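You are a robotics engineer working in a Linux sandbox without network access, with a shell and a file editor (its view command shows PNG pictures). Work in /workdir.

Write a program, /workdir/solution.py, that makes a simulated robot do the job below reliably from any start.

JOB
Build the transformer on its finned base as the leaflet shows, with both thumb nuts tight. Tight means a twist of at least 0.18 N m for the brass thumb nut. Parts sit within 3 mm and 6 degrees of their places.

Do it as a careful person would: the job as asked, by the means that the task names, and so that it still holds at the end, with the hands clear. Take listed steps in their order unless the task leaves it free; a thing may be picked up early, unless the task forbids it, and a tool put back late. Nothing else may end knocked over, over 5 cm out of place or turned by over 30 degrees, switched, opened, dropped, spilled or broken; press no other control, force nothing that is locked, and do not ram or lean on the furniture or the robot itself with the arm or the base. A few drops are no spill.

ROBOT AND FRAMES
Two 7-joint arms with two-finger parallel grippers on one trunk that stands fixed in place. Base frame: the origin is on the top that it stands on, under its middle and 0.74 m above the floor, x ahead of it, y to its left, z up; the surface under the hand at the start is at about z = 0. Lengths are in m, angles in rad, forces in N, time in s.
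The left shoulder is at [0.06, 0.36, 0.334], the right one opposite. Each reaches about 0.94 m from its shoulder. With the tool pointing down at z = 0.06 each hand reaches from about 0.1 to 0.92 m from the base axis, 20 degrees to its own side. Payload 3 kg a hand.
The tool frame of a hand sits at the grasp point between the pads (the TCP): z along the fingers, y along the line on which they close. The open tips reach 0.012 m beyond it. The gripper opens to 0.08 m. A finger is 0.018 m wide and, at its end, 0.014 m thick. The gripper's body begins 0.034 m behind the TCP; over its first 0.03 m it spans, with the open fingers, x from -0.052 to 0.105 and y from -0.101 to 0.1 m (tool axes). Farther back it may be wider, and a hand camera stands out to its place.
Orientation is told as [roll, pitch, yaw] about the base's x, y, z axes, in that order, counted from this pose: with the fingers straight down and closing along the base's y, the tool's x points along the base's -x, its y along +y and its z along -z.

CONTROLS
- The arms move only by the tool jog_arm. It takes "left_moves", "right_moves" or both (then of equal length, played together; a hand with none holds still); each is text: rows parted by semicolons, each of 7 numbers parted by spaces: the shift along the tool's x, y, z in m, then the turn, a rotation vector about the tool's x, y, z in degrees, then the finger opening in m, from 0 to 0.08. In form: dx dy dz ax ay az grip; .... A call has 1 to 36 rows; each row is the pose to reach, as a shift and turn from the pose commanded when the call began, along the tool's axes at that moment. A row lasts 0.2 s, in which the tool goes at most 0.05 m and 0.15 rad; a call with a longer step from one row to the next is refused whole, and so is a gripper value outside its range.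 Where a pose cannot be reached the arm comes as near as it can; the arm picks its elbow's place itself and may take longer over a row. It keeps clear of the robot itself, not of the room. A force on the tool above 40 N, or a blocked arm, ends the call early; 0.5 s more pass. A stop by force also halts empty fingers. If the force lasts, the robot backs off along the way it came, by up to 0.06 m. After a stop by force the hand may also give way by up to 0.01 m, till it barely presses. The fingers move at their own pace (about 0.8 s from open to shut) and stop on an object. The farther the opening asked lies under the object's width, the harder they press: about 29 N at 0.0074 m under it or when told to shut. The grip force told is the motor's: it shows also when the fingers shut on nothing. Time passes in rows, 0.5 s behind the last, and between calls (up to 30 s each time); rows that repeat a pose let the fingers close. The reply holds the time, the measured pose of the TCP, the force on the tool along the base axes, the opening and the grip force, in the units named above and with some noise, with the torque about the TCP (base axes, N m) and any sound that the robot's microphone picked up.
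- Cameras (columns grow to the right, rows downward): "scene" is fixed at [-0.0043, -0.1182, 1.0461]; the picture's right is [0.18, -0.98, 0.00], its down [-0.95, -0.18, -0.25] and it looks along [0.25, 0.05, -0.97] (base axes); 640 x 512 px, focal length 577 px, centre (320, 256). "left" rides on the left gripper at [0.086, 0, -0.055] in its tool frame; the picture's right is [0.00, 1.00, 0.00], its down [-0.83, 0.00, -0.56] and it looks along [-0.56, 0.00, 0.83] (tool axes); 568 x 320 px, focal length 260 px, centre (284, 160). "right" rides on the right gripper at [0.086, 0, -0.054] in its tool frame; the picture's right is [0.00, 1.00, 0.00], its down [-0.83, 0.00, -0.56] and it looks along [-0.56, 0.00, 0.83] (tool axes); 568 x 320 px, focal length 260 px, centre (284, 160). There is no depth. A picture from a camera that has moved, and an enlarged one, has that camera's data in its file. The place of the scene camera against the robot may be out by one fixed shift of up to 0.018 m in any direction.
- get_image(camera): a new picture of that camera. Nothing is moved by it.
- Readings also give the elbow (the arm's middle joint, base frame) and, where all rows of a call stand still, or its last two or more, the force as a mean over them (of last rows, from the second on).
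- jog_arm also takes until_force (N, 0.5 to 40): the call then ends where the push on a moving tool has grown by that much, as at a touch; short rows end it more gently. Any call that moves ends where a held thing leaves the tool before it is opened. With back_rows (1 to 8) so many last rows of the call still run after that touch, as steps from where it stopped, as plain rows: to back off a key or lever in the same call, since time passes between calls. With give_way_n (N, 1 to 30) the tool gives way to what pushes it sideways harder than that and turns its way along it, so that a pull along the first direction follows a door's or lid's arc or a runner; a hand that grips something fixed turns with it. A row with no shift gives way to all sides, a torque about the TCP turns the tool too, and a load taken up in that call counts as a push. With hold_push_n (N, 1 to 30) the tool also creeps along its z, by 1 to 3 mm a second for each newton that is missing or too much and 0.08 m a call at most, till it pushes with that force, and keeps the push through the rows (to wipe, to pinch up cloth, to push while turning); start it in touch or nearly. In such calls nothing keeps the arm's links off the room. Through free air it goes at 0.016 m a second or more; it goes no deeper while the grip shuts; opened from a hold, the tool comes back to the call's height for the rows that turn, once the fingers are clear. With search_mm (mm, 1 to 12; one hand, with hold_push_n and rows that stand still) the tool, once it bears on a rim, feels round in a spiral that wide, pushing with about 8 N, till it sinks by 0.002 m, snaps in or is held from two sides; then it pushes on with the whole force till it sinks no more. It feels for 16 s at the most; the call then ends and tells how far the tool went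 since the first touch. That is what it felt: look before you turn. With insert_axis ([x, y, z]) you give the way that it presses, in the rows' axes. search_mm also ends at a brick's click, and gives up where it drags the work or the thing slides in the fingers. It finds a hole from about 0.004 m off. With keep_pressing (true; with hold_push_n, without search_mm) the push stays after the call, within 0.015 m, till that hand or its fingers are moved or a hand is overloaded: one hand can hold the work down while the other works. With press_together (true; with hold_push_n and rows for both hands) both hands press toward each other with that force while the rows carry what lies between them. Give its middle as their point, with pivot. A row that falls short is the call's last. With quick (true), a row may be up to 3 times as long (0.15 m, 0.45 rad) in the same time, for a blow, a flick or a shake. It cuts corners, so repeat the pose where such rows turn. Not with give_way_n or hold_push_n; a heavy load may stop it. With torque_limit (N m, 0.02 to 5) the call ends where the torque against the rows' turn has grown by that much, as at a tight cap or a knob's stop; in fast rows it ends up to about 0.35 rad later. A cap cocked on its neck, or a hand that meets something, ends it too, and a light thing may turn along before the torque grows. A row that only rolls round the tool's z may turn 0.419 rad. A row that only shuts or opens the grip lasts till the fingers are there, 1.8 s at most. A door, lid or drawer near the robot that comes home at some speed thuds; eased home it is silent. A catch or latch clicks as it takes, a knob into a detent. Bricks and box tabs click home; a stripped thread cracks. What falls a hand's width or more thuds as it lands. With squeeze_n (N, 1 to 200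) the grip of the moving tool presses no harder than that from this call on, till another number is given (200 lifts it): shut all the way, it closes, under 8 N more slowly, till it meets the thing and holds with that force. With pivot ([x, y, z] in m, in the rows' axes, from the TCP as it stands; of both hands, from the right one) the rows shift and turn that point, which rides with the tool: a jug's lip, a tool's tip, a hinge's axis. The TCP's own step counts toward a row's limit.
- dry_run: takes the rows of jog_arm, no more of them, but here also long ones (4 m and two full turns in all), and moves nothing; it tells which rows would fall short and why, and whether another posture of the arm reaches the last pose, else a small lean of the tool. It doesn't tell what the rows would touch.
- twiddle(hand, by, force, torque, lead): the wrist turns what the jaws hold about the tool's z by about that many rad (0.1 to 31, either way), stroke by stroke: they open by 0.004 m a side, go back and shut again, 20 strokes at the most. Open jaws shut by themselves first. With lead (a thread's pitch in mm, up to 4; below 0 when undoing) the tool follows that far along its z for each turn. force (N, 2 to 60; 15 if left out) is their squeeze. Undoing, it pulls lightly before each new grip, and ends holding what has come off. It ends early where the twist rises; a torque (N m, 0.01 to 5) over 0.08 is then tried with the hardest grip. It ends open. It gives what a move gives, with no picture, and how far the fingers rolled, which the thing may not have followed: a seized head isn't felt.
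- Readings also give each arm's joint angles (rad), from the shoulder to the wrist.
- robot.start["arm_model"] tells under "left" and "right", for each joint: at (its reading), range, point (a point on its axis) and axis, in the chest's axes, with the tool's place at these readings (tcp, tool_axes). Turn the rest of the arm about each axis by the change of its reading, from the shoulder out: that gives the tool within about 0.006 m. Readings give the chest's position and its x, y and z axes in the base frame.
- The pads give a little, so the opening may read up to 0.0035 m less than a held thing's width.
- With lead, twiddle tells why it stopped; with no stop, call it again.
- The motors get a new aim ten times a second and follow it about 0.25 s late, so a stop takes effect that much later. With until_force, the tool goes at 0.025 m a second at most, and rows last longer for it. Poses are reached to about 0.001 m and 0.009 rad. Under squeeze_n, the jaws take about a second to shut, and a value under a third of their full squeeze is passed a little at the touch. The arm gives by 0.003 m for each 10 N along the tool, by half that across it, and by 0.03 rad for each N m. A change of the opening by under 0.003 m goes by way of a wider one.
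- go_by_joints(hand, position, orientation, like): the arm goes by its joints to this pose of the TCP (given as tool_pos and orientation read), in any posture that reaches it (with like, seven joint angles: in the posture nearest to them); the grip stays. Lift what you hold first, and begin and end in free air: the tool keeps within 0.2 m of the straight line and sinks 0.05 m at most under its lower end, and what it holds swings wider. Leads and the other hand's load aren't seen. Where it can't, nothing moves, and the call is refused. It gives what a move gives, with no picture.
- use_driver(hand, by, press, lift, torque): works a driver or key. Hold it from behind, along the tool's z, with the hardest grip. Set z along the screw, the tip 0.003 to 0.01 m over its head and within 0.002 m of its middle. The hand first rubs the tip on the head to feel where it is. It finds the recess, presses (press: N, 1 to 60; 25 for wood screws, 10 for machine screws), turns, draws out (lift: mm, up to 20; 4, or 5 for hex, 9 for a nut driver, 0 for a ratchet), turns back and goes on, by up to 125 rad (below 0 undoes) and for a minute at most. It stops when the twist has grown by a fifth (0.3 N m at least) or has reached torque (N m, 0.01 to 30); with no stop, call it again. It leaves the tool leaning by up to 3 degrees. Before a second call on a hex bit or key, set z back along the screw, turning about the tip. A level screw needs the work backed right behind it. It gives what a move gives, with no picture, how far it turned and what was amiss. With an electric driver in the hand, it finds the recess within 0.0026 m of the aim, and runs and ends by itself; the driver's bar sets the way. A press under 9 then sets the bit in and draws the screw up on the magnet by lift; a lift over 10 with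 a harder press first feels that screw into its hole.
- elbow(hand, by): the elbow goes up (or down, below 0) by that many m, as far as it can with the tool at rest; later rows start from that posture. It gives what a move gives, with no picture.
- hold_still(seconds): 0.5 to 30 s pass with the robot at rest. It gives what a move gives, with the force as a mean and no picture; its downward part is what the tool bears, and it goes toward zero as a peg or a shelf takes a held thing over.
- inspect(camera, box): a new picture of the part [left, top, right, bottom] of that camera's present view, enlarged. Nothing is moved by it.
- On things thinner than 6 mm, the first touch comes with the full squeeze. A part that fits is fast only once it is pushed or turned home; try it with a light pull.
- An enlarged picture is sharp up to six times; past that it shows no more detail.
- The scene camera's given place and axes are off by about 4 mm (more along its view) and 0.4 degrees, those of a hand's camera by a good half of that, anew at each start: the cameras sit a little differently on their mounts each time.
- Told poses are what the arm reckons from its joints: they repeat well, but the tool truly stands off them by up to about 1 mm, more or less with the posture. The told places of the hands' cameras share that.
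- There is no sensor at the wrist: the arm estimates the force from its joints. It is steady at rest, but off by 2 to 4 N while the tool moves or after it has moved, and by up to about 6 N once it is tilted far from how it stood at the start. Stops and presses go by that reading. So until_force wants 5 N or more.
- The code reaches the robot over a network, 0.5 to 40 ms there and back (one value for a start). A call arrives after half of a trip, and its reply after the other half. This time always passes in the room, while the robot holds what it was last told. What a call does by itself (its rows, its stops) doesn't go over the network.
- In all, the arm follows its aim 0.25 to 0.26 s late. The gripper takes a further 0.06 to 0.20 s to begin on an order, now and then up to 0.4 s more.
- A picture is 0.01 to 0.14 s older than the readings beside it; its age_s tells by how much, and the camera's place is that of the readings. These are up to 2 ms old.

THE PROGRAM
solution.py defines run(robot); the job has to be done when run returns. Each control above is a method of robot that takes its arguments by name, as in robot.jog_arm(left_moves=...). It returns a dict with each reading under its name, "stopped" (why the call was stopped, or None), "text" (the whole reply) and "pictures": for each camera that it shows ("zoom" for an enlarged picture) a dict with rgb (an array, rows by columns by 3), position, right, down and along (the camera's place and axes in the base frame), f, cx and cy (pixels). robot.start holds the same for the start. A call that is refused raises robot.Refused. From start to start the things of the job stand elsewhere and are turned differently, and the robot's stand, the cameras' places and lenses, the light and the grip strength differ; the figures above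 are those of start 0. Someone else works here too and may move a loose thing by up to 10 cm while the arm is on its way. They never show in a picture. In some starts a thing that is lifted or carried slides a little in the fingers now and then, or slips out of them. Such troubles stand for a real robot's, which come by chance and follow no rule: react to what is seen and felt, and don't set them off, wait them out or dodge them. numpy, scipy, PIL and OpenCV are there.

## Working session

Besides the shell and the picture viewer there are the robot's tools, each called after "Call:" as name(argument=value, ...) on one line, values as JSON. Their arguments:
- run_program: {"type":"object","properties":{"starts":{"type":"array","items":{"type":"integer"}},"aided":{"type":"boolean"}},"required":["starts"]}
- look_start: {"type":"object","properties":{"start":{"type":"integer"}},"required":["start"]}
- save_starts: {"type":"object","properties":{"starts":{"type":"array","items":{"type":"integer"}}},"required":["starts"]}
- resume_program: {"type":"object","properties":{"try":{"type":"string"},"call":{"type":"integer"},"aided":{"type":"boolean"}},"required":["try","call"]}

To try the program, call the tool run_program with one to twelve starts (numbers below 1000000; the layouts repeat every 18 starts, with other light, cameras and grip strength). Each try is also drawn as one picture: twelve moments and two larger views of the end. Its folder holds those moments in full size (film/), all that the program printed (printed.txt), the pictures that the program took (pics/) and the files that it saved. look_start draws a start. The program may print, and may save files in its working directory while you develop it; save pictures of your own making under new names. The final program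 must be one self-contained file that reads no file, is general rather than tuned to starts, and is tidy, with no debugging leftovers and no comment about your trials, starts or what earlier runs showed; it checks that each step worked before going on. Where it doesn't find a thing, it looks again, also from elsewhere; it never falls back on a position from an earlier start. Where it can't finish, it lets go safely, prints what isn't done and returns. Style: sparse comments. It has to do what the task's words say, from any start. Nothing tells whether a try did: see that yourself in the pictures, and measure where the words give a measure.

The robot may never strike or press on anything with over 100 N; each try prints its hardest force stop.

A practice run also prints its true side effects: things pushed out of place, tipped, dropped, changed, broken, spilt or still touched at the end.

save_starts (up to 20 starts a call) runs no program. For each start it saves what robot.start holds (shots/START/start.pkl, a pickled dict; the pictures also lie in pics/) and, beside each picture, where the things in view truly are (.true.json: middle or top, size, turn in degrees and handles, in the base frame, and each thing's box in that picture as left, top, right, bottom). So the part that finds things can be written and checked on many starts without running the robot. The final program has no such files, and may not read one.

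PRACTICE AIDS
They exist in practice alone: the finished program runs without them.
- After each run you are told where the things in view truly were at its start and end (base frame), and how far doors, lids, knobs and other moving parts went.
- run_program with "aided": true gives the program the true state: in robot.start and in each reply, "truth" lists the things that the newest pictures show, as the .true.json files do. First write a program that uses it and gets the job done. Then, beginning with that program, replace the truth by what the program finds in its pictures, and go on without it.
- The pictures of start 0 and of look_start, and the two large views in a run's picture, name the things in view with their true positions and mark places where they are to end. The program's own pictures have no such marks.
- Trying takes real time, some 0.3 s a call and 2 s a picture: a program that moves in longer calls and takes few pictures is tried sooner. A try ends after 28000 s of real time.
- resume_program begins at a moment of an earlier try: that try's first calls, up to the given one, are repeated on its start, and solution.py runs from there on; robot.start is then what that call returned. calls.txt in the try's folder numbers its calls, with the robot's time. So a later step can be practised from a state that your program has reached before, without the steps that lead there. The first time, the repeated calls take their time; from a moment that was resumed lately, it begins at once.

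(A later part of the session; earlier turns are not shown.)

```bash
cd /workdir && cat src/a_kin.py src/d_find.py
```

```text
"""Builds the transformer: lower core, yellow coil, blue coil, upper core, clamp bar, two thumb nuts."""
import cv2
import numpy as np
from scipy.linalg import block_diag
from scipy.sparse.csgraph import dijkstra
from scipy.spatial.transform import Rotation

PI = np.pi
UP = np.array([0.0, 0.0, 1.0])
TOOL_DOWN = np.diag([-1.0, 1.0, -1.0])
CAMERA_AT = np.array([0.0858, 0.0, -0.055])
CAMERA_AXES = np.array([[0, 1, 0], [-0.8271, 0, -0.5621], [-0.5621, 0, 0.8271]]).T


class Trouble(Exception):
    """A step that did not work out."""


# ---------------------------------------------------------------- geometry

def unit(v):
    return v / np.maximum(np.linalg.norm(v, axis=-1, keepdims=True), 1e-12)


def dot(a, b):
    return np.sum(a * b, axis=-1)


def turn(vector):
    return Rotation.from_rotvec(vector).as_matrix()


def pose(R=np.eye(3), p=(0, 0, 0)):
    T = np.eye(4)
    T[:3, :3], T[:3, 3] = R, p
    return T


def shift(x=0.0, y=0.0, z=0.0):
    return pose(p=(x, y, z))


def spin(x=0.0, y=0.0, z=0.0):
    return pose(turn([x, y, z]))


def flat(x, y, yaw, z=0.0):
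    return pose(turn([0, 0, yaw]), (x, y, z))


def inv(T):
    return pose(T[:3, :3].T, -T[:3, :3].T @ T[:3, 3])


def apply(T, points):
    return np.asarray(points) @ T[:3, :3].T + T[:3, 3]


def rotvec(T):
    return Rotation.from_matrix(T[:3, :3]).as_rotvec()


def righting(v):
    """The rotation vector that sets a direction upright."""
    return unit(np.cross(v, UP)) * np.arccos(np.clip(v[2], -1, 1))


def tool_pose(point, yaw, pitch=0.0, roll=0.0):
    """Tool at a point. A positive pitch raises the camera's side; roll leans it along the closing line."""
    return pose(turn([0, 0, yaw]) @ TOOL_DOWN, point) @ spin(y=pitch) @ spin(x=roll)


def box(T, lo, hi):
    lo, hi = np.array(lo, float), np.array(hi, float)
    return T @ shift(*(lo + hi) / 2), (hi - lo) / 2


def moved(T, boxes):
    return [(T @ S, half) for S, half in boxes]


def box_distance(points, boxes):
    best = np.full(points.shape[:-1], 1.0)
    for T, half in boxes:
        d = np.abs((points - T[:3, 3]) @ T[:3, :3]) - half
        outside = np.maximum(d, 0)
        best = np.minimum(best, np.sqrt(dot(outside, outside)) + np.minimum(d.max(-1), 0))
    return best


# ---------------------------------------------------------------- arm model

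UPPER_ARM, FOREARM, ELBOW_OFFSET, WRIST_OFFSET, HAND_LENGTH = 0.316, 0.384, 0.0825, 0.088, 0.207
LINKS = [(0, 0, 0), (0, 0, -1), (0, UPPER_ARM, 1), (ELBOW_OFFSET, 0, 1), (-ELBOW_OFFSET, FOREARM, -1),
         (0, 0, 1), (WRIST_OFFSET, 0, 1)]
# link (-1 is the foot), centre and radius
ARM_BALLS = np.array([
    (-1, 0, 0, -.32, .078), (-1, 0, 0, -.28, .068), (-1, 0, 0, -.23, .062), (-1, -.08, .04, -.31, .06),
    (-1, -.08, -.04, -.31, .06), (-1, -.07, 0, -.26, .06),
    (0, 0, 0, -.17, .058), (0, 0, -.005, -.12, .058), (0, 0, -.045, -.07, .056), (0, 0, -.075, 0, .058),
    (0, 0, -.025, 0, .06),
    (1, 0, 0, .025, .06), (1, 0, 0, .075, .058), (1, 0, -.07, .045, .056), (1, 0, -.12, 0, .057), (1, 0, -.17, 0, .057),
    (2, 0, 0, -.1, .058), (2, .035, .02, -.05, .055), (2, .08, .06, 0, .054), (2, .08, .02, 0, .054),
    (3, 0, 0, .02, .054), (3, 0, 0, .06, .054), (3, -.05, .04, .025, .055), (3, -.08, .095, 0, .056),
    (4, 0, 0, -.23, .055), (4, 0, .045, -.18, .045), (4, 0, .075, -.13, .032), (4, 0, .087, -.08, .032),
    (4, 0, .082, 0, .05), (4, 0, .03, 0, .05),
    (5, 0, 0, .0, .05), (5, .045, 0, 0, .045), (5, .088, .038, 0, .046), (5, .088, -.015, 0, .046),
    (6, 0, 0, .07, .046)])
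ARM_LINK = ARM_BALLS[:, 0].astype(int)
HAND_BALLS = np.array(
    [(0, y, -.054, .022) for y in np.linspace(-.081, .081, 9)]
    + [(0, y, -.085, .026) for y in np.linspace(-.076, .076, 7)]
    + [(-.04, y, z, .014) for y in (-.007, .007) for z in (-.055, -.072)]
    + [(.045, 0, -.082, .012), (.065, 0, -.073, .012), (.092, 0, -.06, .023)])


def hand_balls(opening):
    """The gripper as balls (x, y, z, radius) in the tool's frame; the last twelve are the fingers."""
    half = opening / 2
    fingers = [(x, s * (half + y), z, r) for s in (-1, 1) for x in (-.003, .003)
               for y, z, r in ((.007, -.008, .008), (.007, .005, .007), (.017, -.024, .009))]
    return np.vstack([HAND_BALLS, fingers])


class Kinematics:
    def __init__(self, start, side):
        model = start['arm_model'][side]
        self.mirror = 1.0 if side == 'right' else -1.0
        self.shoulder = np.array(start['chest position']) + model['point'][1]
        self.low, self.high = np.array(model['range']).T
        self.sign = np.array([self.mirror, 1, self.mirror, -1, self.mirror, -1, self.mirror])
        self.zero = np.array([0, 0, 0, 0, 0, PI, 0])

    def frames(self, q):
        """Axes and origins of the foot, the seven links and the tool, for rows of joint readings."""
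        angles = np.atleast_2d(q) * self.sign + self.zero
        n = len(angles)
        x, y, z = (np.tile(e, (n, 1)) for e in np.eye(3))
        p = np.tile(self.shoulder, (n, 1))
        axes, origins = [np.stack([x, y, z], -1)], [p]
        for (a, d, twist), angle in zip(LINKS, angles.T):
            p = p + a * x
            if twist:
                y, z = twist * z, -twist * y
            c, s = np.cos(angle)[:, None], np.sin(angle)[:, None]
            x, y = c * x + s * y, c * y - s * x
            p = p + d * z
            axes.append(np.stack([x, y, z], -1))
            origins.append(p)
        axes.append(np.stack([-x, -y, z], -1))
        origins.append(p + HAND_LENGTH * z)
        return np.stack(axes, 1), np.stack(origins, 1)

    def tool(self, q):
        R, p = self.frames(q)
        return pose(R[0, -1], p[0, -1])

    def balls(self, q, carried):
        """Centres and radii of the arm's balls, followed by the given ones that ride with the tool."""
        R, p = self.frames(q)
        link = np.r_[ARM_LINK + 1, np.full(len(carried), 8)]
        local = np.vstack([ARM_BALLS[:, 1:], carried])
        return np.einsum('nbij,bj->nbi', R[:, link], local[:, :3]) + p[:, link], local[:, 3]

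    def postures(self, T, count=72):
        """Joint readings that give the pose, sampled over the last joint's range."""
        last = np.linspace(self.low[6] + .03, self.high[6] - .03, count) * self.mirror
        x6 = -np.cos(last)[:, None] * T[:3, 0] + np.sin(last)[:, None] * T[:3, 1]
        z6 = np.cross(T[:3, 2], x6)
        reach = T[:3, 3] - HAND_LENGTH * T[:3, 2] - WRIST_OFFSET * x6 - self.shoulder
        distance, w = np.linalg.norm(reach, axis=1), unit(reach)
        e = ELBOW_OFFSET
        a, b = UPPER_ARM * FOREARM - e * e, -e * (UPPER_ARM + FOREARM)
        found = []
        with np.errstate(invalid='ignore', divide='ignore'):
            bend = (distance ** 2 - UPPER_ARM ** 2 - FOREARM ** 2 - 2 * e * e) / (2 * np.hypot(a, b))
            q4 = np.arctan2(b, a) - np.arccos(bend)
            c, s = np.cos(q4)[:, None], np.sin(q4)[:, None]
            wx = (e - e * c - FOREARM * s) / distance[:, None]
            wz = (UPPER_ARM - e * s + FOREARM * c) / distance[:, None]
            along = dot(w, z6)[:, None]
            e1 = unit(z6 - along * w)
            k = (c * wz - s * wx) / (s * wz + c * wx) * along / np.sqrt(1 - along ** 2)
            for swing in (1, -1):
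                n = k * e1 + swing * np.sqrt(1 - k * k) * np.cross(w, e1)
                x3, z3 = wx * w + wz * n, wz * w - wx * n
                x4, z5 = c * x3 + s * z3, c * z3 - s * x3
                x5 = np.cross(z5, z6)
                q5 = np.arctan2(-dot(x5, np.cross(x4, z5)), dot(x5, x4))
                q6 = np.arctan2(dot(x6, z5), dot(x6, x5))
                for lean in (1, -1):
                    q1, q2 = np.arctan2(lean * z3[:, 1], lean * z3[:, 0]), lean * np.arccos(z3[:, 2])
                    x2 = np.c_[np.cos(q1) * np.cos(q2), np.sin(q1) * np.cos(q2), -np.sin(q2)]
                    q3 = np.arctan2(x3[:, 1] * np.cos(q1) - x3[:, 0] * np.sin(q1), dot(x3, x2))
                    found.append(np.c_[q1, q2, q3, q4, q5, (q6 + 1) % (2 * PI) - 1, last])
            q = (np.vstack(found) - self.zero) * self.sign
            return q[self.slack(q) > .025]

    def slack(self, q):
        return np.minimum(q - self.low, self.high - q).min(-1)


POST = [box(np.eye(4), (-.11, -.028, .07), (.085, .028, .105)), box(np.eye(4), (-.045, -.045, 0), (.045, .045, .07)),
        box(np.eye(4), (-.022, -.022, 0), (.022, .022, 1.0))]


def ball_gap(a, ra, b, rb):
    d2 = dot(a, a)[..., :, None] + dot(b, b)[..., None, :] - 2 * a @ np.swapaxes(b, -1, -2)
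    return (np.sqrt(np.maximum(d2, 0)) - ra[:, None] - rb).min((-1, -2))


def body_gap(centres, radii, other):
    """Spare distance of an arm (rows of balls) from itself, the post and the other arm."""
    link = np.r_[ARM_LINK, np.full(len(radii) - len(ARM_LINK), 7)]
    forearm = np.zeros(len(link), bool)
    forearm[np.flatnonzero(link == 4)[:3]] = True
    pairs = [(link >= 4, link == -1, .04), (link >= 4, link == 0, .03), (link >= 5, link == 1, .028),
             (link == 7, forearm, .025)]
    gaps = [ball_gap(centres[:, a], radii[a], centres[:, b], radii[b]) - margin for a, b, margin in pairs]
    moving = link >= 1
    gaps.append((box_distance(centres[:, moving], POST) - radii[moving]).min(1) - .004)
    gaps.append(ball_gap(centres[:, moving], radii[moving], *other) - .047)
    return np.min(gaps, 0)


# ---------------------------------------------------------------- finding things on the table

LEAFLET_WIDTH, LEAFLET_DEPTH, LEAFLET_HEIGHT, LEAFLET_SLOPE = 0.42, 0.193, 0.265, PI / 3


def leaflet_boxes(T):
    """The leaflet's frame has its origin in the middle of its front foot, and x pointing under it."""
    half, length = LEAFLET_WIDTH / 2, LEAFLET_HEIGHT / np.sin(LEAFLET_SLOPE)
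    return [box(T @ spin(y=-LEAFLET_SLOPE), (0, -half, -.004), (length, half, 0)),
            box(T, (0, -half, 0), (LEAFLET_DEPTH, half, .003)),
            box(T, (.14, -half, 0), (LEAFLET_DEPTH, half, .24)), box(T, (.07, -half, 0), (.14, half, .12))]


def draw(mask, view, boxes, origin=0.0, scale=1.0):
    for T, half in boxes:
        uv = (view.project(apply(T, SIGNS * half)) - origin) * scale
        cv2.fillConvexPoly(mask, cv2.convexHull(np.clip(uv * 16, -1e6, 1e6).astype(np.int32)), 1, shift=4)
    return mask


def hidden_mask(view, boxes, balls):
    mask = draw(np.zeros(view.rgb.shape[:2], np.uint8), view, view.screens + list(boxes))
    for centre, radius in zip(*balls):
        if (centre - view.eye) @ view.camera[:3, 2] > radius + .02:
            across = unit(np.cross(centre - view.eye, view.camera[:3, 0]))
            a = np.linspace(0, 2 * PI, 16)[:, None]
            rim = centre + radius * (np.cos(a) * across + np.sin(a) * unit(np.cross(centre - view.eye, across)))
            cv2.fillConvexPoly(mask, cv2.convexHull(np.clip(view.project(rim), -1e5, 1e5).astype(np.int32)), 1)
    return cv2.dilate(mask, np.ones((5, 5))) > 0


def colour_masks(view):
    """Which pixels differ from the teal table, and in what way."""
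    red, green, blue = np.log(view.image + 8).transpose(2, 0, 1)
    teal, cool = green - red, blue - green
    table = (teal > .25) & (cool < .1)
    level, cast, light = (np.median(c[table]) for c in (teal, cool, green)) if table.mean() > .1 else (.6, -.06, 5.0)
    masks = {'blue': cool > cast + .17, 'red': teal < -.5}
    masks['any'] = (teal < .42 * level) | masks['blue'] | (cool < cast - .25)
    masks['yellow'] = (cool < cast - .22) & ~masks['red']
    plain = masks['any'] & (np.abs(cool - cast) < .17) & (teal > -.25)
    masks['grey'] = plain & (green < light + .1)
    masks['brass'] = masks['yellow'] | (plain & (green > light + .2))
    return masks


def find_leaflet(views):
    """Looks for a straight front foot of the leaflet's width, with table before it and beside it."""
    along = np.linspace(-1, 1, 22)[:, None] * [0, LEAFLET_WIDTH / 2 - .003, 0]
    slope = np.array([np.cos(LEAFLET_SLOPE), 0, np.sin(LEAFLET_SLOPE)])
    beside = [(0, s * (LEAFLET_WIDTH / 2 + d), 0) for s in (-1, 1) for d in (.005, .012, .025)]
    points = np.vstack([along + .007 * slope, along + .03 * slope, along - [.005, 0, 0], along - [.02, 0, 0], beside])
    sign = np.r_[np.ones(44), -np.ones(50)]
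    best, score = np.array([.5, .05, 0]), 0
    for span, step in (((.2, .42, .6), (.012, .03, .06)), ((.02, .04, .08), (.004, .008, .016)), ((.005, .01, .02), (.001, .002, .005))):
        grid = np.stack(np.meshgrid(*(b + np.arange(-s, s + d / 2, d) for b, s, d in zip(best, span, step))), -1).reshape(-1, 3)
        c, s = np.cos(grid[:, 2:]), np.sin(grid[:, 2:])
        world = np.stack([grid[:, :1] + c * points[:, 0] - s * points[:, 1], grid[:, 1:2] + s * points[:, 0] + c * points[:, 1],
                          0 * c + points[:, 2]], -1)
        votes = 0
        for view in views:
            paint = np.where(view.hidden, 0, 2 * view.colours['any'] - 1).astype(np.float32)
            votes = votes + cv2.remap(paint, view.project(world).astype(np.float32), None, cv2.INTER_LINEAR)
        scores = (np.tanh(votes) * sign).mean(1)
        best, score = grid[scores >= scores.max() - .002].mean(0), scores.max()
    return flat(*best) if score > .7 else None


def spots(view, shape, explained):
    """Where blobs of the part's colour and of about its size lie on the table."""
    mask = (view.colours[shape.colour] & ~view.hidden & ~explained).astype(np.uint8)
    _, _, stats, centres = cv2.connectedComponentsWithStats(cv2.morphologyEx(mask, cv2.MORPH_OPEN, np.ones((2, 2))))
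    found = []
    for area, centre in zip(stats[1:, 4], centres[1:]):
        point = view.ground(centre, min(shape.size[2], .03))
        ratio = area / view.pixels_per_m(point) ** 2 / (shape.size[0] * shape.size[1])
        if .2 < ratio < 5 and -.15 < point[0] < .75 and abs(point[1]) < .7:
            found.append((abs(np.log(ratio)), point))
    return [point for _, point in sorted(found, key=lambda f: f[0])]


def is_level(T):
    return np.abs(T[2, :3]).max() > .997


def lying(T):
    """How far a part that lies at rest may be from a guess."""
    return play((.01, .01, .001), (.003, .003, .15), T) if is_level(T) else play((.01, .01, .004), .15, T)


def level(shape, T):
    """The pose set quite level, if it nearly is."""
    axis = T[:3, np.argmax(np.abs(T[2, :3]))]
    return nudge(T, np.r_[0, 0, 0, righting(axis * np.sign(axis[2])) @ T[:3, :3]], shape.middle) if is_level(T) else T


def silhouettes(view, shape, rest, spot, riders):
    """The poses near a spot whose outlines best cover the part's colour, with how well they do."""
    paint = np.where(view.colours[shape.colour], 1, np.where(view.colours['any'], .2, -1)) * ~view.hidden
    extent = np.linalg.norm(shape.size)
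    scale = min(1.5, 44 / (extent * view.pixels_per_m(spot)))
    origin = view.project(spot)
    paint = cv2.GaussianBlur(paint.astype(np.float32), (0, 0), .4 / scale)
    window = cv2.warpAffine(paint, np.c_[np.eye(2) * scale, 56 - origin * scale], (113, 113))
    found = []
    for yaw in [0] if shape.round and abs(rest[2, 2]) > .99 else np.arange(0, 2 * PI, PI / 24):
        boxes = moved(flat(*spot[:2], yaw) @ rest, [*shape.painted, *riders])
        mask = draw(np.zeros((81, 81), np.uint8), view, boxes, origin - 40 / scale, scale)
        _, cover, _, corner = cv2.minMaxLoc(cv2.matchTemplate(window, mask.astype(np.float32), cv2.TM_CCORR))
        x, y, _ = view.ground(origin + (np.array(corner) - 16) / scale, spot[2])
        found.append((cover, cover / max(mask.sum(), 1), flat(x, y, yaw) @ rest))
    return sorted(found, key=lambda f: -f[0])


def same_pose(shape, A, B, distance, angle):
    if np.linalg.norm(apply(A, shape.middle) - apply(B, shape.middle)) > distance:
        return False
    if shape.round:
        return A[:3, 2] @ B[:3, 2] > np.cos(angle)
    return min(np.linalg.norm(rotvec(inv(A) @ B @ S)) for S in shape.symmetries) < angle


def recognise(view, shape, spot, screens=(), riders=()):
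    """The pose in which the part best explains the picture round a spot, or None."""
    best, most = None, 0
    guesses = [silhouettes(view, shape, rest, spot, riders) for rest in shape.rests]
    widest = max(g[0][0] for g in guesses)
    for ranked in guesses:
        tried = []
        for cover, filled, T in ranked[:12]:
            if cover < .8 * widest or filled < .4 or len(tried) > 1 or any(same_pose(shape, T, other, .01, .5) for other in tried):
                continue
            tried.append(T)
            T, share, _ = fit([view], shape, T, lying(T), screens, max(.004, shape.size.max() / 20), riders)
            cells = view.edges(shape, T, screens)[1] / view.pixels_per_m(spot) / .003
            merit = len(np.unique(cells.round(), axis=0)) * (share - .4) * cover
            if merit > most and share > .6:
                best, most = T, merit
    return best
```

```bash
cd /workdir && cat src/b_vis.py
```

```text
# ---------------------------------------------------------------- the parts

PLATE_TOP, FRAME_TOP, STUD_TOP, STUDS = 0.026, 0.0327, 0.109, (0.047, -0.047)
CORE_HEIGHT, YOKE = 0.0325, 0.0099
NUT_HEIGHT, THREAD = 0.016, 0.001
EYE, OVER, ON_SIDE, ON_END = np.eye(4), spin(x=PI), spin(x=PI / 2), spin(y=PI / 2)
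SIGNS = np.array([(x, y, z) for x in (-1, 1) for y in (-1, 1) for z in (-1, 1)])


def ring(outer, inner, z0, z1):
    (a, b), (c, d) = outer, inner
    return [((-a, -b, z0), (a, -d, z1)), ((-a, d, z0), (a, b, z1)), ((-a, -d, z0), (-c, d, z1)), ((c, -d, z0), (a, d, z1))]


def block_edges(blocks, hidden=(), chamfer=0.0, bevelled=()):
    """Edge points of some blocks as rows: point, direction, the normals of the two faces, chamfer."""
    solids, rows = [box(EYE, lo, hi) for lo, hi in (*blocks, *hidden)], []
    for lo, hi in np.array(blocks):
        for along, i, j in ((0, 1, 2), (1, 0, 2), (2, 0, 1)):
            count = int((hi[along] - lo[along]) / .002)
            for si, sj in ((-1, -1), (-1, 1), (1, -1), (1, 1)):
                t, n1, n2 = np.eye(3)[along], si * np.eye(3)[i], sj * np.eye(3)[j]
                p = np.tile(np.where(n1 + n2 > 0, hi, lo), (count, 1))
                p[:, along] = np.linspace(lo[along], hi[along], 2 * count + 1)[1::2]
                free = np.minimum(*(box_distance(p + 2e-4 * side, solids) for side in (n1 - n2, n2 - n1))) > 0
                bevel = chamfer * np.isin(p[:, 2], bevelled)
                rows.append(np.c_[p, np.tile(np.r_[t, n1, n2], (count, 1)), bevel][free])
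    return np.vstack(rows)


def rim_edges(x, y, z, chamfer=0.0):
    rows = block_edges([((-x, -y, z - .001), (x, y, z))], (), chamfer, [z])
    return rows[rows[:, 2] == z]


def circle_edges(x, z, radius, outward, face):
    a = np.linspace(0, 2 * PI, int(max(14, radius * 6000)), endpoint=False)
    out = np.c_[np.cos(a), np.sin(a), 0 * a]
    return np.c_[out * radius + [x, 0, z], np.cross(UP, out), out * outward, out * 0 + UP * face, 0 * a]


class Shape:
    """A part as blocks, edges and upright rods, with its origin in the middle of its underside."""

    def __init__(self, name, colour, blocks, edges, rods=(), rests=(), folds=2, reversible=False):
        self.name, self.colour, self.edges, self.rods, self.round = name, colour, np.vstack(edges), rods, folds > 2
        self.solids = [box(EYE, lo, hi) for lo, hi in blocks]
        self.points = np.vstack([apply(T, SIGNS * half) for T, half in self.solids])
        low, high = self.points.min(0), self.points.max(0)
        self.middle, self.size = (low + high) / 2, high - low
        self.corners = self.middle + SIGNS * self.size / 2
        self.balance = np.average([T[:3, 3] for T, _ in self.solids], 0, [half.prod() for _, half in self.solids])
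        self.painted = self.solids
        centred = shift(*-self.middle)
        self.rests = [self.grounded(R @ centred) for R in (EYE, *rests)]
        self.symmetries = [inv(centred) @ spin(z=2 * PI * k / folds) @ R @ centred
                           for R in (EYE, OVER)[:1 + reversible] for k in range(folds)]

    def grounded(self, T):
        return shift(z=-apply(T, self.points)[:, 2].min()) @ T

    def outline(self, eye):
        """Points, directions and vagueness of the edges that face an eye given in the part's own frame."""
        p, t, n1, n2, chamfer = np.split(self.edges, [3, 6, 9, 12], axis=1)
        a, b = dot(eye - p, n1)[:, None], dot(eye - p, n2)[:, None]
        both = (a > 0) & (b > 0)
        p = p - chamfer * np.where(both, (n1 + n2) / 2, np.where((a > 0) == (a + b > 0), n1, n2))
        facing = ((a > 0) | (b > 0))[:, 0]
        points, directions, vague = [p[facing]], [t[facing]], (.7 * chamfer * both)[facing, 0]
        for x, radius, z0, z1 in self.rods:
            offset = (eye - [x, 0, 0]) * [1, 1, 0]
            k = min(radius / max(np.linalg.norm(offset), 1e-6), 1.0)
            z = np.arange(z0, z1, .002)[:, None] * UP
            for side in (-1, 1):
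                points.append(z + [x, 0, 0] + radius * (k * unit(offset) + side * np.sqrt(1 - k * k) * np.cross(UP, unit(offset))))
                directions.append(z * 0 + UP)
        points = np.vstack(points)
        return points, np.vstack(directions), np.pad(vague, (0, len(points) - len(vague)))

    def boxes(self, T):
        return moved(T, self.solids)

    def hull(self, T):
        return T @ shift(*self.middle), self.size / 2

    def balls(self, T):
        counts = np.ceil(self.size / .018).astype(int)
        steps = self.size / counts
        centres = self.middle - self.size / 2 + (np.array(list(np.ndindex(*counts))) + .5) * steps
        return np.c_[apply(T, centres), np.full(len(centres), np.linalg.norm(steps) / 2.4)]


def core_shape():
    legs = ((-.03257, -.0225), (-.0098, .0098), (.0225, .03257))
    blocks = [((-.03257, -.0135, 0), (.03257, .0135, YOKE))] + [((a, -.0135, YOKE), (b, .0135, CORE_HEIGHT)) for a, b in legs]
    return Shape('core', 'grey', blocks, [block_edges(blocks, (), .001, [CORE_HEIGHT])], rests=(OVER, ON_SIDE, ON_END))


def coil_shape(colour, height):
    flange, hole, thick = (.02157, .0262), (.0102, .0139), .0012
    flanges = ring(flange, hole, height - thick, height) + ring(flange, hole, 0, thick)
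    winding = ring((.0205, .025), hole, thick, height - thick)
    return Shape(colour + ' coil', colour, flanges + winding, [block_edges(flanges, winding)], rests=(ON_SIDE, ON_END), reversible=True)


def bar_shape():
    blocks = [((-.059, -.01, 0), (.059, .01, .01))]
    holes = [circle_edges(x, z, .0037, -1, face) for x in STUDS for z, face in ((0, -1), (.01, 1))]
    return Shape('clamp bar', 'red', blocks, [block_edges(blocks, (), .0008, [0, .01])] + holes, rests=(ON_SIDE,), reversible=True)


def nut_shape():
    blocks = [((-x, -y, z0), (x, y, z1)) for x, y, z0, z1 in (
        (.009, .009, .0055, NUT_HEIGHT), (.013, .004, .0055, .0145), (.004, .013, .0055, .0145), (.005, .005, 0, .0055))]
    circles = [circle_edges(0, z, radius, 0, face) for z, radius, face in (
        (NUT_HEIGHT, .0118, 1), (NUT_HEIGHT, .0032, 1), (.0055, .0118, -1), (0, .007, -1), (0, .0032, -1))]
    return Shape('nut', 'brass', blocks, circles, [(0, .013, .007, .015)], (OVER, ON_SIDE, spin(x=.75)), folds=12)


def base_shape():
    blocks = ([((-.069, -.044, 0), (.069, .044, PLATE_TOP))] + ring((.036, .017), (.0329, .0139), PLATE_TOP, FRAME_TOP)
              + [((x - .0019, -.0019, PLATE_TOP), (x + .0019, .0019, STUD_TOP)) for x in STUDS])
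    edges = [rim_edges(.07, .0448, PLATE_TOP, .0014), rim_edges(.036, .017, PLATE_TOP), rim_edges(.036, .017, FRAME_TOP),
             rim_edges(.0329, .0139, PLATE_TOP)] + [circle_edges(x, STUD_TOP, .0021, 0, 1) for x in STUDS]
    shape = Shape('base', 'any', blocks, edges, [(x, *rod) for x in STUDS for rod in ((.0028, .036, .092), (.003, .094, .108))])
    shape.painted = [box(EYE, (-.07, -.045, PLATE_TOP - .003), (.07, .045, PLATE_TOP))]
    return shape


CORE, YELLOW, BLUE = core_shape(), coil_shape('yellow', .017), coil_shape('blue', .027)
BAR, NUT, BASE = bar_shape(), nut_shape(), base_shape()


# ---------------------------------------------------------------- vision

def finger_boxes(T, opening):
    half = opening / 2
    spans = (((-.0105, half - .001, -.01), (.0105, half + .0155, .0135)), ((-.012, half + .002, -.04), (.012, half + .028, -.006)))
    return [box(T @ spin(z=a), lo, hi) for a in (0, PI) for lo, hi in spans]


def blocked(points, eye, boxes):
    hit = np.zeros(len(points), bool)
    for T, half in boxes:
        p = (points - T[:3, 3]) @ T[:3, :3]
        d = (eye - T[:3, 3]) @ T[:3, :3] - p
        d[np.abs(d) < 1e-12] = 1e-12
        half = np.maximum(half - 1.5e-4, 0)
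        a, b = (-half - p) / d, (half - p) / d
        enter, leave = np.minimum(a, b).max(1), np.maximum(a, b).min(1)
        hit |= (leave > np.maximum(enter, .0015 / np.linalg.norm(d, axis=1))) & (enter < 1)
    return hit


class View:
    """A picture with the pose of the tool that carries its camera (or of a fixed camera) and that camera's mount."""

    def __init__(self, picture, holder, mount=EYE, screens=()):
        self.rgb = picture['rgb']
        self.image = cv2.GaussianBlur(self.rgb.astype(np.float32), (0, 0), .7)
        self.light = cv2.GaussianBlur(255 * (self.rgb.astype(np.float32) / 255) ** 2.2, (0, 0), .7)
        self.f, self.centre = picture['f'], np.array([picture['cx'], picture['cy']]) - .5
        self.holder, self.camera, self.screens = holder, holder @ mount, list(screens)
        self.limit = np.array(self.rgb.shape[1::-1]) - 1

    @property
    def eye(self):
        return self.camera[:3, 3]

    def project(self, points, camera=None):
        camera = self.camera if camera is None else camera
        q = (points - camera[:3, 3]) @ camera[:3, :3]
        return self.centre + self.f * q[..., :2] / np.maximum(q[..., 2:], 1e-3)

    def inside(self, uv, border=2):
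        return ((uv > border) & (uv < self.limit - border)).all(-1)

    def ground(self, uv, z):
        """Where the rays through pixels meet the level z."""
        q = (np.asarray(uv) - self.centre) / self.f
        rays = np.concatenate([q, np.ones_like(q[..., :1])], -1) @ self.camera[:3, :3].T
        return self.eye + rays * (z - self.eye[2]) / np.minimum(rays[..., 2:], -1e-3)

    def pixels_per_m(self, point):
        return self.f / max((point - self.eye) @ self.camera[:3, 2], .02)

    def edges(self, shape, T, screens=()):
        """The part's edge points that this view shows: own coordinates, pixels, normals and vagueness."""
        p, t, vague = shape.outline(apply(inv(T), self.eye))
        world = apply(T, p)
        uv = self.project(world)
        along = self.project(apply(T, p + 1e-4 * t)) - uv
        keep = self.inside(uv) & (np.linalg.norm(along, axis=1) > 2.5e-5 * self.pixels_per_m(T[:3, 3]))
        keep[keep] = ~blocked(world[keep], self.eye, shape.boxes(T) + list(screens) + self.screens)
        along = unit(along[keep])
        return p[keep], uv[keep], np.c_[-along[:, 1], along[:, 0]], vague[keep]

    def find_edges(self, uv, normals, reach):
        """Offsets along the normals to the likeliest edge within reach (pixels), and its strength."""
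        most = np.max(reach)
        step = max(.5, most / 14)
        image = self.light if step <= .7 else cv2.GaussianBlur(self.light, (0, 0), step * .8)
        s = np.arange(-np.ceil(most / step) - 2, np.ceil(most / step) + 2.5) * step
        profile = 0
        for k in (-3, 0, 3):
            g = (uv + k * step * normals[:, ::-1] * [1, -1])[:, None] + s[:, None] * normals[:, None]
            profile = profile + cv2.remap(image, g.astype(np.float32), None, cv2.INTER_LINEAR, borderMode=cv2.BORDER_REPLICATE) / 3
        slope = np.linalg.norm(profile[:, 2:] - profile[:, :-2], axis=2)
        slope *= (100 / (profile.mean((1, 2))[:, None] + 4)) ** .7
        middle, s = slope[:, 1:-1], s[2:-2]
        peak = (middle >= slope[:, :-2]) & (middle > slope[:, 2:])
        far = np.abs(s) / np.reshape(reach, (-1, 1))
        merit = peak * (far < 1.1) * (np.minimum(middle, 22) + .08 * middle) * np.exp(-far ** 2)
        i, k = np.arange(len(uv)), merit.argmax(1)
        a, b, c = slope[i, k], slope[i, k + 1], slope[i, k + 2]
        return s[k] + step * np.clip(.5 * (a - c) / np.minimum(a - 2 * b + c, -1e-6), -1, 1), b * (merit.max(1) > 0)


def nudge(T, d, centre=np.zeros(3)):
    """The pose shifted by d[:3] and turned by d[3:] about a point, all in its own axes."""
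    R = turn(d[3:6])
    return T @ pose(R, d[:3] + centre - R @ centre)


def play(shifts, turns, axes=EYE):
    """The stiffness of a pose that is known to so much along and about some axes, for a part that has the given pose in them."""
    return block_diag(*(axes[:3, :3].T * np.broadcast_to(s, 3) ** -2.0 @ axes[:3, :3] for s in (shifts, turns)))


def fit(views, shape, T, stiffness, screens=(), reach=.003, riders=()):
    """Fits a part's pose to the edges in some views; twelve rows of stiffness free the camera's mount too.

    Screens are boxes that hide edges, and so are riders, which are given in the part's own frame.
    Returns the pose, the share of the edge points that the pictures bear out, and the mount's change.
    """
    prior, x, free = T, np.zeros(12), len(stiffness)
    cameras = [v.camera for v in views]
    share = 0.0
    for scale in (1, .7, .5, .35, .25, .18, .12, .1, .1):
        data, agree = [], []
        for view, camera in zip(views, cameras):
            view.camera = nudge(camera, x[6:])
            now = nudge(prior, x, shape.middle)
            p, uv, normals, vague = view.edges(shape, now, [*screens, *moved(now, riders)])
            if len(p) < 12:
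                continue
            density = view.pixels_per_m(T[:3, 3])
            span = max(2.0, max(scale * reach, .0004) * density)
            offset, strength = view.find_edges(uv, normals, span + vague * density)
            weight = np.clip((strength - 3) / 12, 0, 1) * min(1, 60 / len(p))
            data.append((view, camera, p, uv + offset[:, None] * normals, normals, weight, max(.35, span / 5) + 2 * vague * density))
            agree.append((strength > 4.5) & (np.abs(offset) < max(.9, .0003 * density) + vague * density))
        if not data:
            break
        share = np.concatenate(agree).mean()

        def misses(y):
            P = nudge(prior, y, shape.middle)
            return np.concatenate([dot(v.project(apply(P, p), nudge(c, y[6:])) - uv, n) / s for v, c, p, uv, n, _, s in data])

        weight = np.concatenate([d[5] for d in data])
        r = misses(x)
        J = np.array([misses(x + 1e-6 * e) - r for e in np.eye(12)[:free]]).T / 1e-6
        step = np.zeros(free)
        for _ in range(6):
            w = weight / (1 + (r + J @ step) ** 2)
            step = -np.linalg.solve(J.T @ (w[:, None] * J) + stiffness, J.T @ (w * r) + stiffness @ x[:free])
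        x[:free] += step
    for view, camera in zip(views, cameras):
        view.camera = camera
    return nudge(prior, x, shape.middle), share, nudge(EYE, x[6:])
```

```bash
cd /workdir && ls runs/032_start12 | head; awk '/STATE state6/{f=1} f' runs/032_start12/dev.txt | grep -v "fit#.*refit" | cut -c1-230 | head -110
```

```text
calls.txt
dev.txt
film
film.png
fits.pkl
ov_001.jpg
ov_002.jpg
ov_003.jpg
ov_004.jpg
ov_005.jpg
[260 352s] STATE state6 260
[260 352s] >> plan second nut
[260 352s] << plan ('left', '[508.9 -201.7 0.0|0.0 0.0 0.0]', 'tool', '[508.9 -201.7 15.0|0.0 -0.0 30.0]', 0.14, 2.75, None) cpu 0.7
[260 352s] >> pick 
[264 356s]   recognise#109 nut [ 509. -202.    8.] [509.2 -195.9 -0.3|-0.0 0.0 0.0]
[265 358s] left jog_arm move<pick  p [ 509.9 -196.2   49.4] err [0.7 -0.3 -0.3|-0.1 -0.1 -0.1] w 49.9 ff 0.1 F [-0.1  1.   0.5]  
[267 359s] left jog_arm move<pick  p [ 509.2 -195.9   33.7] err [-0.3 -0.4 0.7|-0.1 -0.1 -0.1] w 49.9 ff 0.1 F [0.3 1.2 1.7]  
[268 361s] left jog_arm pick<g {'until_force': 8} p [ 509.4 -195.4   14.2] err [-0.1 0.1 -0.8|-0.0 -0.0 0.4] w 49.9 ff 0.1 F [-0.4  0.6  1.3]  
[269 362s] left jog_arm set_grip<grab {'squeeze_n': 200} p [ 509.5 -195.2   14.7] err [0.1 0.2 0.5|0.1 0.3 -0.1] w 24.6 ff 44.8 F [0.4 1.  0.3]  
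[270 364s] left jog_arm pick<g  p [ 509.9 -195.3  154.9] err [-0.4 0.2 0.2|-0.0 0.0 -0.0] w 24.6 ff 45.0 F [ 0.6  0.9 -1.5]  
[271 364s]   fit#112 check_load nut share 0.98 n 82 d [-0.2 -0.2 -0.1|0.0 0.2 0.0] 
[271 364s] >> insert left second nut
[277 370s]   fit#114 check_load nut share 0.95 n 79 d [0.1 -0.0 -2.6|0.1 -0.3 -0.0] 
[278 372s] left jog_arm move<line_up  p [352.4  67.2 137.5] err [0.5 0.2 0.7|-0.1 -0.0 -0.4] w 24.4 ff 44.7 F [0.8 0.4 0.8]  
[279 372s]   fit#116 check_load nut share 0.95 n 79 d [-0.2 -0.1 0.1|-0.1 0.2 -0.0] 
[280 374s] left jog_arm insert<g {'until_force': 6} p [351.1  67.3 124.2] err [-0.8 0.2 3.7|0.2 0.1 -0.1] w 24.4 ff 44.9 F [-0.4  1.2  1.8] stopped in row 9 (left hand): the force on the tool changed by as much as was asked; the c
[281 376s] left jog_arm insert<g {'hold_push_n': 12, 'give_way_n': 2} p [351.1  67.3 124.1] err [0.0 0.0 -0.1|-0.0 -0.2 -0.0] w 24.4 ff 44.8 F [-0.2  1.8 15.1]  
[282 376s]   fit#118 check_load nut share 0.96 n 80 d [0.1 -0.0 -0.2|-0.4 0.3 -0.0] 
[282 376s] LEFT [5.55 5.55 5.36 5.36 5.44 5.44 5.25 5.25]
[283 378s] left jog_arm advance<carry_out  p [351.1  67.3 123.2] err [0.0 0.0 -1.0|-0.0 -0.4 -160.2] w 24.4 ff 45.1 F [-3.5  2.8 12.9]  
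[284 380s] left jog_arm set_grip<let_go  p [351.1  67.3 123.2] err [0.0 0.0 0.0|0.0 -0.0 -0.0] w 38.5 ff 0.1 F [-0.6  2.3  0.4]  
[284 380s] >> run_down left second nut  
[285 383s] left jog_arm g<tighten  p [350.1  68.3 119.9] err [-1.0 1.0 -3.3|0.1 -0.4 -79.0] w 38.5 ff 0.1 F [-0.2  2.6  2.6]  
[286 383s]   fit#120 locate nut share 0.91 n 93 d [-0.3 -0.4 0.8|-0.0 -0.4 0.0] 
[286 383s] NUT [-0.3 -0.4 5.8|-0.0 -0.4 0.0]
[287 384s] left jog_arm move<run_down  p [351.8  67.3 121.8] err [0.2 0.3 -0.1|-0.1 0.0 -0.3] w 38.5 ff 0.0 F [-0.3  2.2  0.9]  
[288 386s] left jog_arm set_grip<run_down {'squeeze_n': 15} p [351.5  67.5 121.6] err [-0.3 0.2 -0.2|0.1 -0.0 -0.0] w 25.5 ff 13.4 F [-0.4  2.3  1.4]  
[290 388s] left jog_arm set_grip<let_go  p [351.5  67.4 121.6] err [0.0 -0.1 0.0|0.0 0.0 0.0] w 39.6 ff 0.1 F [-0.1  2.2  1.3]  
[292 389s]   fit#122 locate nut share 0.90 n 93 d [-0.1 -0.3 0.1|0.0 -0.5 -0.0] 
[292 389s] NUT [-0.1 -0.3 5.9|0.0 -0.5 -0.0]
[293 390s] left jog_arm move<run_down  p [352.1  67.1 122.2] err [0.2 0.1 0.2|0.0 0.0 0.0] w 39.6 ff 0.1 F [0.7 2.2 1.2]  
[294 392s] left jog_arm set_grip<run_down {'squeeze_n': 15} p [351.8  67.2 122. ] err [-0.3 0.1 -0.2|0.0 0.0 0.0] w 25.5 ff 13.3 F [0.6 2.  1.9]  
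[296 394s] left jog_arm set_grip<let_go  p [351.8  67.2 122. ] err [0.0 0.0 0.0|0.0 0.0 0.0] w 39.6 ff 0.1 F [0.4 1.7 1.8]  
[298 395s]   fit#124 locate nut share 0.95 n 93 d [-0.2 -0.4 0.2|0.1 -0.4 -0.0] 
[298 395s] NUT [-0.2 -0.4 6.0|0.1 -0.4 -0.0]
[299 396s] left jog_arm move<run_down  p [352.7  66.7 122.1] err [0.3 -0.3 0.1|0.0 0.0 0.0] w 39.6 ff 0.0 F [0.6 2.3 1.4]  
[300 398s] left jog_arm set_grip<run_down {'squeeze_n': 15} p [352.3  66.9 121.9] err [-0.4 0.2 -0.2|0.0 0.0 0.0] w 25.5 ff 12.6 F [0.1 1.9 1.1]  
[302 400s] left jog_arm set_grip<let_go  p [352.3  66.9 121.9] err [0.0 0.0 0.0|0.0 0.0 0.0] w 39.6 ff 0.0 F [-0.2  1.9  1.1]  
[304 401s]   fit#126 locate nut share 0.94 n 93 d [-0.2 -0.3 -0.2|0.1 -0.3 -0.0] 
[304 401s] NUT [-0.2 -0.3 5.8|0.1 -0.3 -0.0]
[305 402s] left jog_arm move<run_down  p [353.4  66.7 122.7] err [0.4 -0.3 0.5|0.0 0.0 0.0] w 39.6 ff 0.1 F [0.1 1.4 0.2]  
[306 404s] left jog_arm set_grip<run_down {'squeeze_n': 15} p [353.1  67.  122.5] err [-0.3 0.3 -0.2|0.0 0.0 0.0] w 25.5 ff 13.2 F [0.8 1.7 0.4]  
[308 406s] left jog_arm set_grip<let_go  p [353.1  67.  122.5] err [0.0 0.0 0.0|0.0 0.0 0.0] w 39.6 ff 0.0 F [1.2 1.6 0.1]  
[310 406s]   fit#128 locate nut share 0.94 n 93 d [-0.2 -0.4 0.0|0.1 -0.5 -0.0] 
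[310 406s] NUT [-0.2 -0.4 5.9|0.1 -0.5 -0.0]
[311 408s] left jog_arm move<run_down  p [354.6  67.3 122.5] err [0.7 -0.1 0.5|0.0 0.0 0.0] w 39.6 ff 0.1 F [-0.8  1.2  0.6]  
[312 410s] left jog_arm set_grip<run_down {'squeeze_n': 15} p [353.7  67.2 121.4] err [-0.9 -0.1 -1.1|0.0 0.0 -0.1] w 25.3 ff 13.2 F [-0.7  1.7  0.5]  
[314 412s] left jog_arm set_grip<let_go  p [353.7  67.2 121.3] err [0.0 0.0 -0.1|0.0 0.0 0.0] w 39.4 ff 0.1 F [-0.1  1.5  0.4]  
[316 412s]   fit#130 locate nut share 0.95 n 93 d [-0.2 -0.4 0.1|-0.0 -0.4 0.0] 
[316 412s] NUT [-0.2 -0.4 6.0|-0.0 -0.4 0.0]
[317 414s] left jog_arm move<run_down  p [354.7  67.  122.4] err [0.4 -0.0 0.5|0.0 0.0 0.0] w 39.4 ff 0.1 F [ 0.3  2.  -0.9]  
[318 416s] left jog_arm set_grip<run_down {'squeeze_n': 15} p [354.4  67.3 122.2] err [-0.3 0.3 -0.2|0.0 0.0 0.0] w 25.3 ff 12.8 F [-0.1  1.4 -0.5]  
[320 418s] left jog_arm set_grip<let_go  p [354.4  67.2 122.1] err [0.0 -0.1 -0.1|0.0 0.0 0.0] w 39.4 ff 0.0 F [-0.3  1.2 -0.3]  
[322 418s]   fit#132 locate nut share 0.92 n 93 d [-0.3 -0.4 0.0|0.1 -0.4 -0.0] 
[322 418s] NUT [-0.3 -0.4 6.0|0.1 -0.4 -0.0]
[323 419s] left jog_arm move<run_down  p [355.4  66.8 122.2] err [0.3 -0.4 0.3|0.0 0.0 0.0] w 39.4 ff 0.0 F [0.3 1.3 0.2]  
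[324 422s] left jog_arm set_grip<run_down {'squeeze_n': 15} p [355.1  67.  122. ] err [-0.3 0.2 -0.2|0.0 0.1 0.0] w 25.3 ff 12.3 F [-1.8  3.3  1.4]  
[326 424s] left jog_arm set_grip<let_go  p [355.1  67.  121.9] err [0.0 0.0 -0.1|0.0 0.0 0.0] w 39.4 ff 0.0 F [1.2 1.3 0.8]  
[328 424s]   fit#134 locate nut share 0.96 n 93 d [-0.4 -0.4 0.0|-0.0 -0.3 0.0] 
[328 424s] NUT [-0.4 -0.4 6.0|-0.0 -0.3 0.0]
[329 426s] left jog_arm move<run_down  p [356.4  67.3 121.7] err [0.5 -0.1 -0.3|0.0 0.1 0.0] w 39.4 ff 0.2 F [0.8 0.2 0.7]  
[330 428s] left jog_arm set_grip<run_down {'squeeze_n': 15} p [356.   67.6 121.6] err [-0.4 0.3 -0.1|0.0 0.0 0.0] w 25.3 ff 13.0 F [ 1.9 -0.2  0.8]  
[332 431s] left jog_arm set_grip<let_go  p [356.   67.5 121.7] err [0.0 -0.1 0.1|0.0 0.0 0.0] w 39.2 ff 0.0 F [-0.5  0.8  0.1]  
[334 432s]   fit#136 locate nut share 0.95 n 93 d [-0.3 -0.4 -0.0|-0.0 -0.3 0.0] 
[334 432s] NUT [-0.3 -0.4 6.0|-0.0 -0.3 0.0]
[335 433s] left jog_arm move<run_down  p [357.1  67.  121.9] err [0.5 -0.4 0.1|0.0 0.1 0.0] w 39.2 ff 0.1 F [-0.1  0.6 -0.7]  
[336 436s] left jog_arm set_grip<run_down {'squeeze_n': 15} p [356.5  67.1 121.5] err [-0.6 0.1 -0.4|-0.2 -0.4 0.3] w 25.1 ff 12.3 F [1.6 1.5 0.2]  
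[338 438s] left jog_arm set_grip<let_go  p [356.7  67.  122. ] err [0.2 -0.1 0.5|0.0 0.0 0.0] w 39.2 ff 0.1 F [1.  1.2 0.3]  
[340 439s]   fit#138 locate nut share 0.96 n 93 d [-0.3 -0.5 0.1|-0.0 -0.3 0.0] 
[340 439s] NUT [-0.3 -0.5 6.1|-0.0 -0.3 0.0]
[341 440s] left jog_arm move<run_down  p [357.2  68.3 122. ] err [-0.2 1.0 0.2|0.0 0.1 0.0] w 39.2 ff 0.1 F [0.4 1.6 1. ]  
[342 442s] left jog_arm set_grip<run_down {'squeeze_n': 15} p [357.1  68.3 121.9] err [-0.1 0.0 -0.1|0.0 0.1 0.0] w 25.1 ff 12.8 F [-3.   2.7  1.7]  
[344 444s] left jog_arm set_grip<let_go  p [358.   67.6 122. ] err [0.8 -0.7 0.1|0.0 0.0 0.0] w 38.9 ff 0.1 F [0.4 0.  0.7]  
[346 445s]   fit#140 locate nut share 0.94 n 93 d [-0.3 -0.4 -0.1|0.1 -0.4 -0.0] 
[346 445s] NUT [-0.3 -0.4 5.9|0.1 -0.4 -0.0]
[347 446s] left jog_arm move<run_down  p [356.8  67.4 122. ] err [-0.7 -0.1 0.0|-0.2 -0.1 0.0] w 38.9 ff 0.1 F [0.3 0.5 0.9]  
[348 448s] left jog_arm set_grip<run_down {'squeeze_n': 15} p [356.6  67.4 121.9] err [-0.2 0.0 -0.1|0.0 0.0 -0.1] w 25.1 ff 13.3 F [-0.2  0.3  1.4]  
[350 450s] left jog_arm set_grip<let_go  p [356.6  67.3 121.8] err [0.0 -0.1 -0.1|0.0 0.0 0.0] w 38.9 ff 0.0 F [ 0.1 -0.2  1.5]  
[352 451s]   fit#142 locate nut share 0.92 n 93 d [-0.3 -0.3 0.2|0.1 -0.3 -0.0] 
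[352 451s] NUT [-0.3 -0.3 6.1|0.1 -0.3 -0.0]
[353 452s] left jog_arm move<run_down  p [357.7  67.  122.7] err [0.4 -0.4 0.6|-0.2 -0.1 0.0] w 38.9 ff 0.0 F [0.7 0.4 1.5]  
[354 454s] left jog_arm set_grip<run_down {'squeeze_n': 15} p [357.3  67.3 122.6] err [-0.4 0.3 -0.1|0.0 0.1 -0.0] w 25.1 ff 12.7 F [ 0.3 -0.3  1.1]  
[356 456s] left jog_arm set_grip<let_go  p [357.3  67.3 122.6] err [0.0 0.0 0.0|0.0 0.0 0.0] w 38.9 ff 0.0 F [ 0.3 -0.8  0.8]  
[358 457s]   fit#144 locate nut share 0.91 n 93 d [-0.3 -0.5 -0.1|-0.1 -0.4 0.0] 
[358 457s] NUT [-0.3 -0.5 6.0|-0.1 -0.4 0.0]
[359 458s] left jog_arm move<run_down  p [358.5  67.7 121.6] err [0.4 0.3 -0.5|-0.2 -0.1 0.0] w 38.9 ff 0.2 F [ 0.5 -0.5  1.5]  
[360 460s] left jog_arm set_grip<run_down {'squeeze_n': 15} p [358.1  67.8 121.5] err [-0.4 0.1 -0.1|0.0 0.1 -0.0] w 25.1 ff 13.3 F [-2.1  2.3  2.9]  
[362 462s] left jog_arm set_grip<let_go  p [358.1  67.8 121.5] err [0.0 0.0 0.0|0.0 0.0 0.0] w 38.9 ff 0.0 F [0.7 0.4 1.9]  
[364 463s]   fit#146 locate nut share 0.94 n 93 d [-0.2 -0.4 -0.0|0.2 -0.4 -0.0] 
[364 463s] NUT [-0.2 -0.4 6.0|0.2 -0.4 -0.0]
[365 464s] left jog_arm move<run_down  p [359.   67.4 122.2] err [0.3 -0.0 -0.1|-0.1 0.0 -0.0] w 38.9 ff 0.1 F [1.2 1.2 1.4]  
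[366 466s] left jog_arm set_grip<run_down {'squeeze_n': 15} p [358.5  67.2 122. ] err [-0.5 -0.2 -0.2|0.2 -0.1 -0.0] w 25.1 ff 13.7 F [-2.7  2.1  1.7]  
[368 468s] left jog_arm set_grip<let_go  p [358.9  67.2 122.8] err [0.3 0.0 0.8|0.0 0.0 0.1] w 38.9 ff 0.0 F [-1.5  1.3  1.1]  
[370 468s]   fit#148 locate nut share 0.94 n 93 d [-0.2 -0.4 0.0|0.1 -0.4 -0.0] 
[370 468s] NUT [-0.2 -0.4 6.1|0.1 -0.4 -0.0]
[371 470s] left jog_arm move<run_down  p [359.7  67.4 121.5] err [0.3 -0.2 -0.4|0.1 -0.0 -0.0] w 38.9 ff 0.0 F [-1.2  0.8  0.4]  
[372 472s] left jog_arm set_grip<run_down {'squeeze_n': 15} p [359.4  67.7 121.3] err [-0.3 0.3 -0.2|0.0 0.1 0.0] w 25.1 ff 13.1 F [-0.4  0.9  0.7]  
[374 474s] left jog_arm set_grip<let_go  p [359.4  67.7 121.2] err [0.0 0.0 -0.1|0.0 0.0 0.0] w 38.9 ff 0.1 F [-0.8  1.   1. ]  
[376 474s]   fit#150 locate nut share 0.95 n 93 d [-0.2 -0.4 -0.1|0.0 -0.4 -0.0] 
[376 474s] NUT [-0.2 -0.4 5.9|0.0 -0.4 -0.0]
[377 476s] left jog_arm move<run_down  p [360.4  67.4 122.3] err [0.5 0.1 0.4|0.2 0.1 0.0] w 38.9 ff 0.0 F [-0.9  0.9  0.6]  
[378 477s] left jog_arm set_grip<run_down {'squeeze_n': 15} p [360.   67.7 122.2] err [-0.4 0.3 -0.1|-0.0 -0.1 -0.0] w 25.1 ff 13.0 F [1.4 2.5 0.8]  
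[380 480s] left jog_arm set_grip<let_go  p [360.   67.6 122.1] err [0.0 -0.1 -0.1|0.0 0.0 0.0] w 38.9 ff 0.1 F [0.4 0.4 1.2]  
[382 480s]   fit#152 locate nut share 0.92 n 93 d [-0.3 -0.4 0.1|0.1 -0.4 -0.0] 
[382 480s] NUT [-0.3 -0.4 6.0|0.1 -0.4 -0.0]
[383 481s] left jog_arm move<run_down  p [360.9  67.2 122.1] err [0.3 -0.2 0.2|0.1 -0.0 -0.0] w 38.9 ff 0.1 F [0.4 0.3 1.2]  
[384 484s] left jog_arm set_grip<run_down {'squeeze_n': 15} p [360.6  67.4 121.9] err [-0.3 0.2 -0.2|0.2 0.1 0.1] w 25.1 ff 13.9 F [-1.   5.   0.9]  
[386 486s] left jog_arm set_grip<let_go  p [360.6  67.4 121.8] err [0.0 0.0 -0.1|-0.1 0.0 -0.0] w 38.9 ff 0.0 F [ 0.8  0.9 -0.3]  
[388 487s]   fit#154 locate nut share 0.94 n 93 d [-0.2 -0.3 0.1|0.1 -0.4 -0.0] 
[388 487s] NUT [-0.2 -0.3 6.1|0.1 -0.4 -0.0]
```

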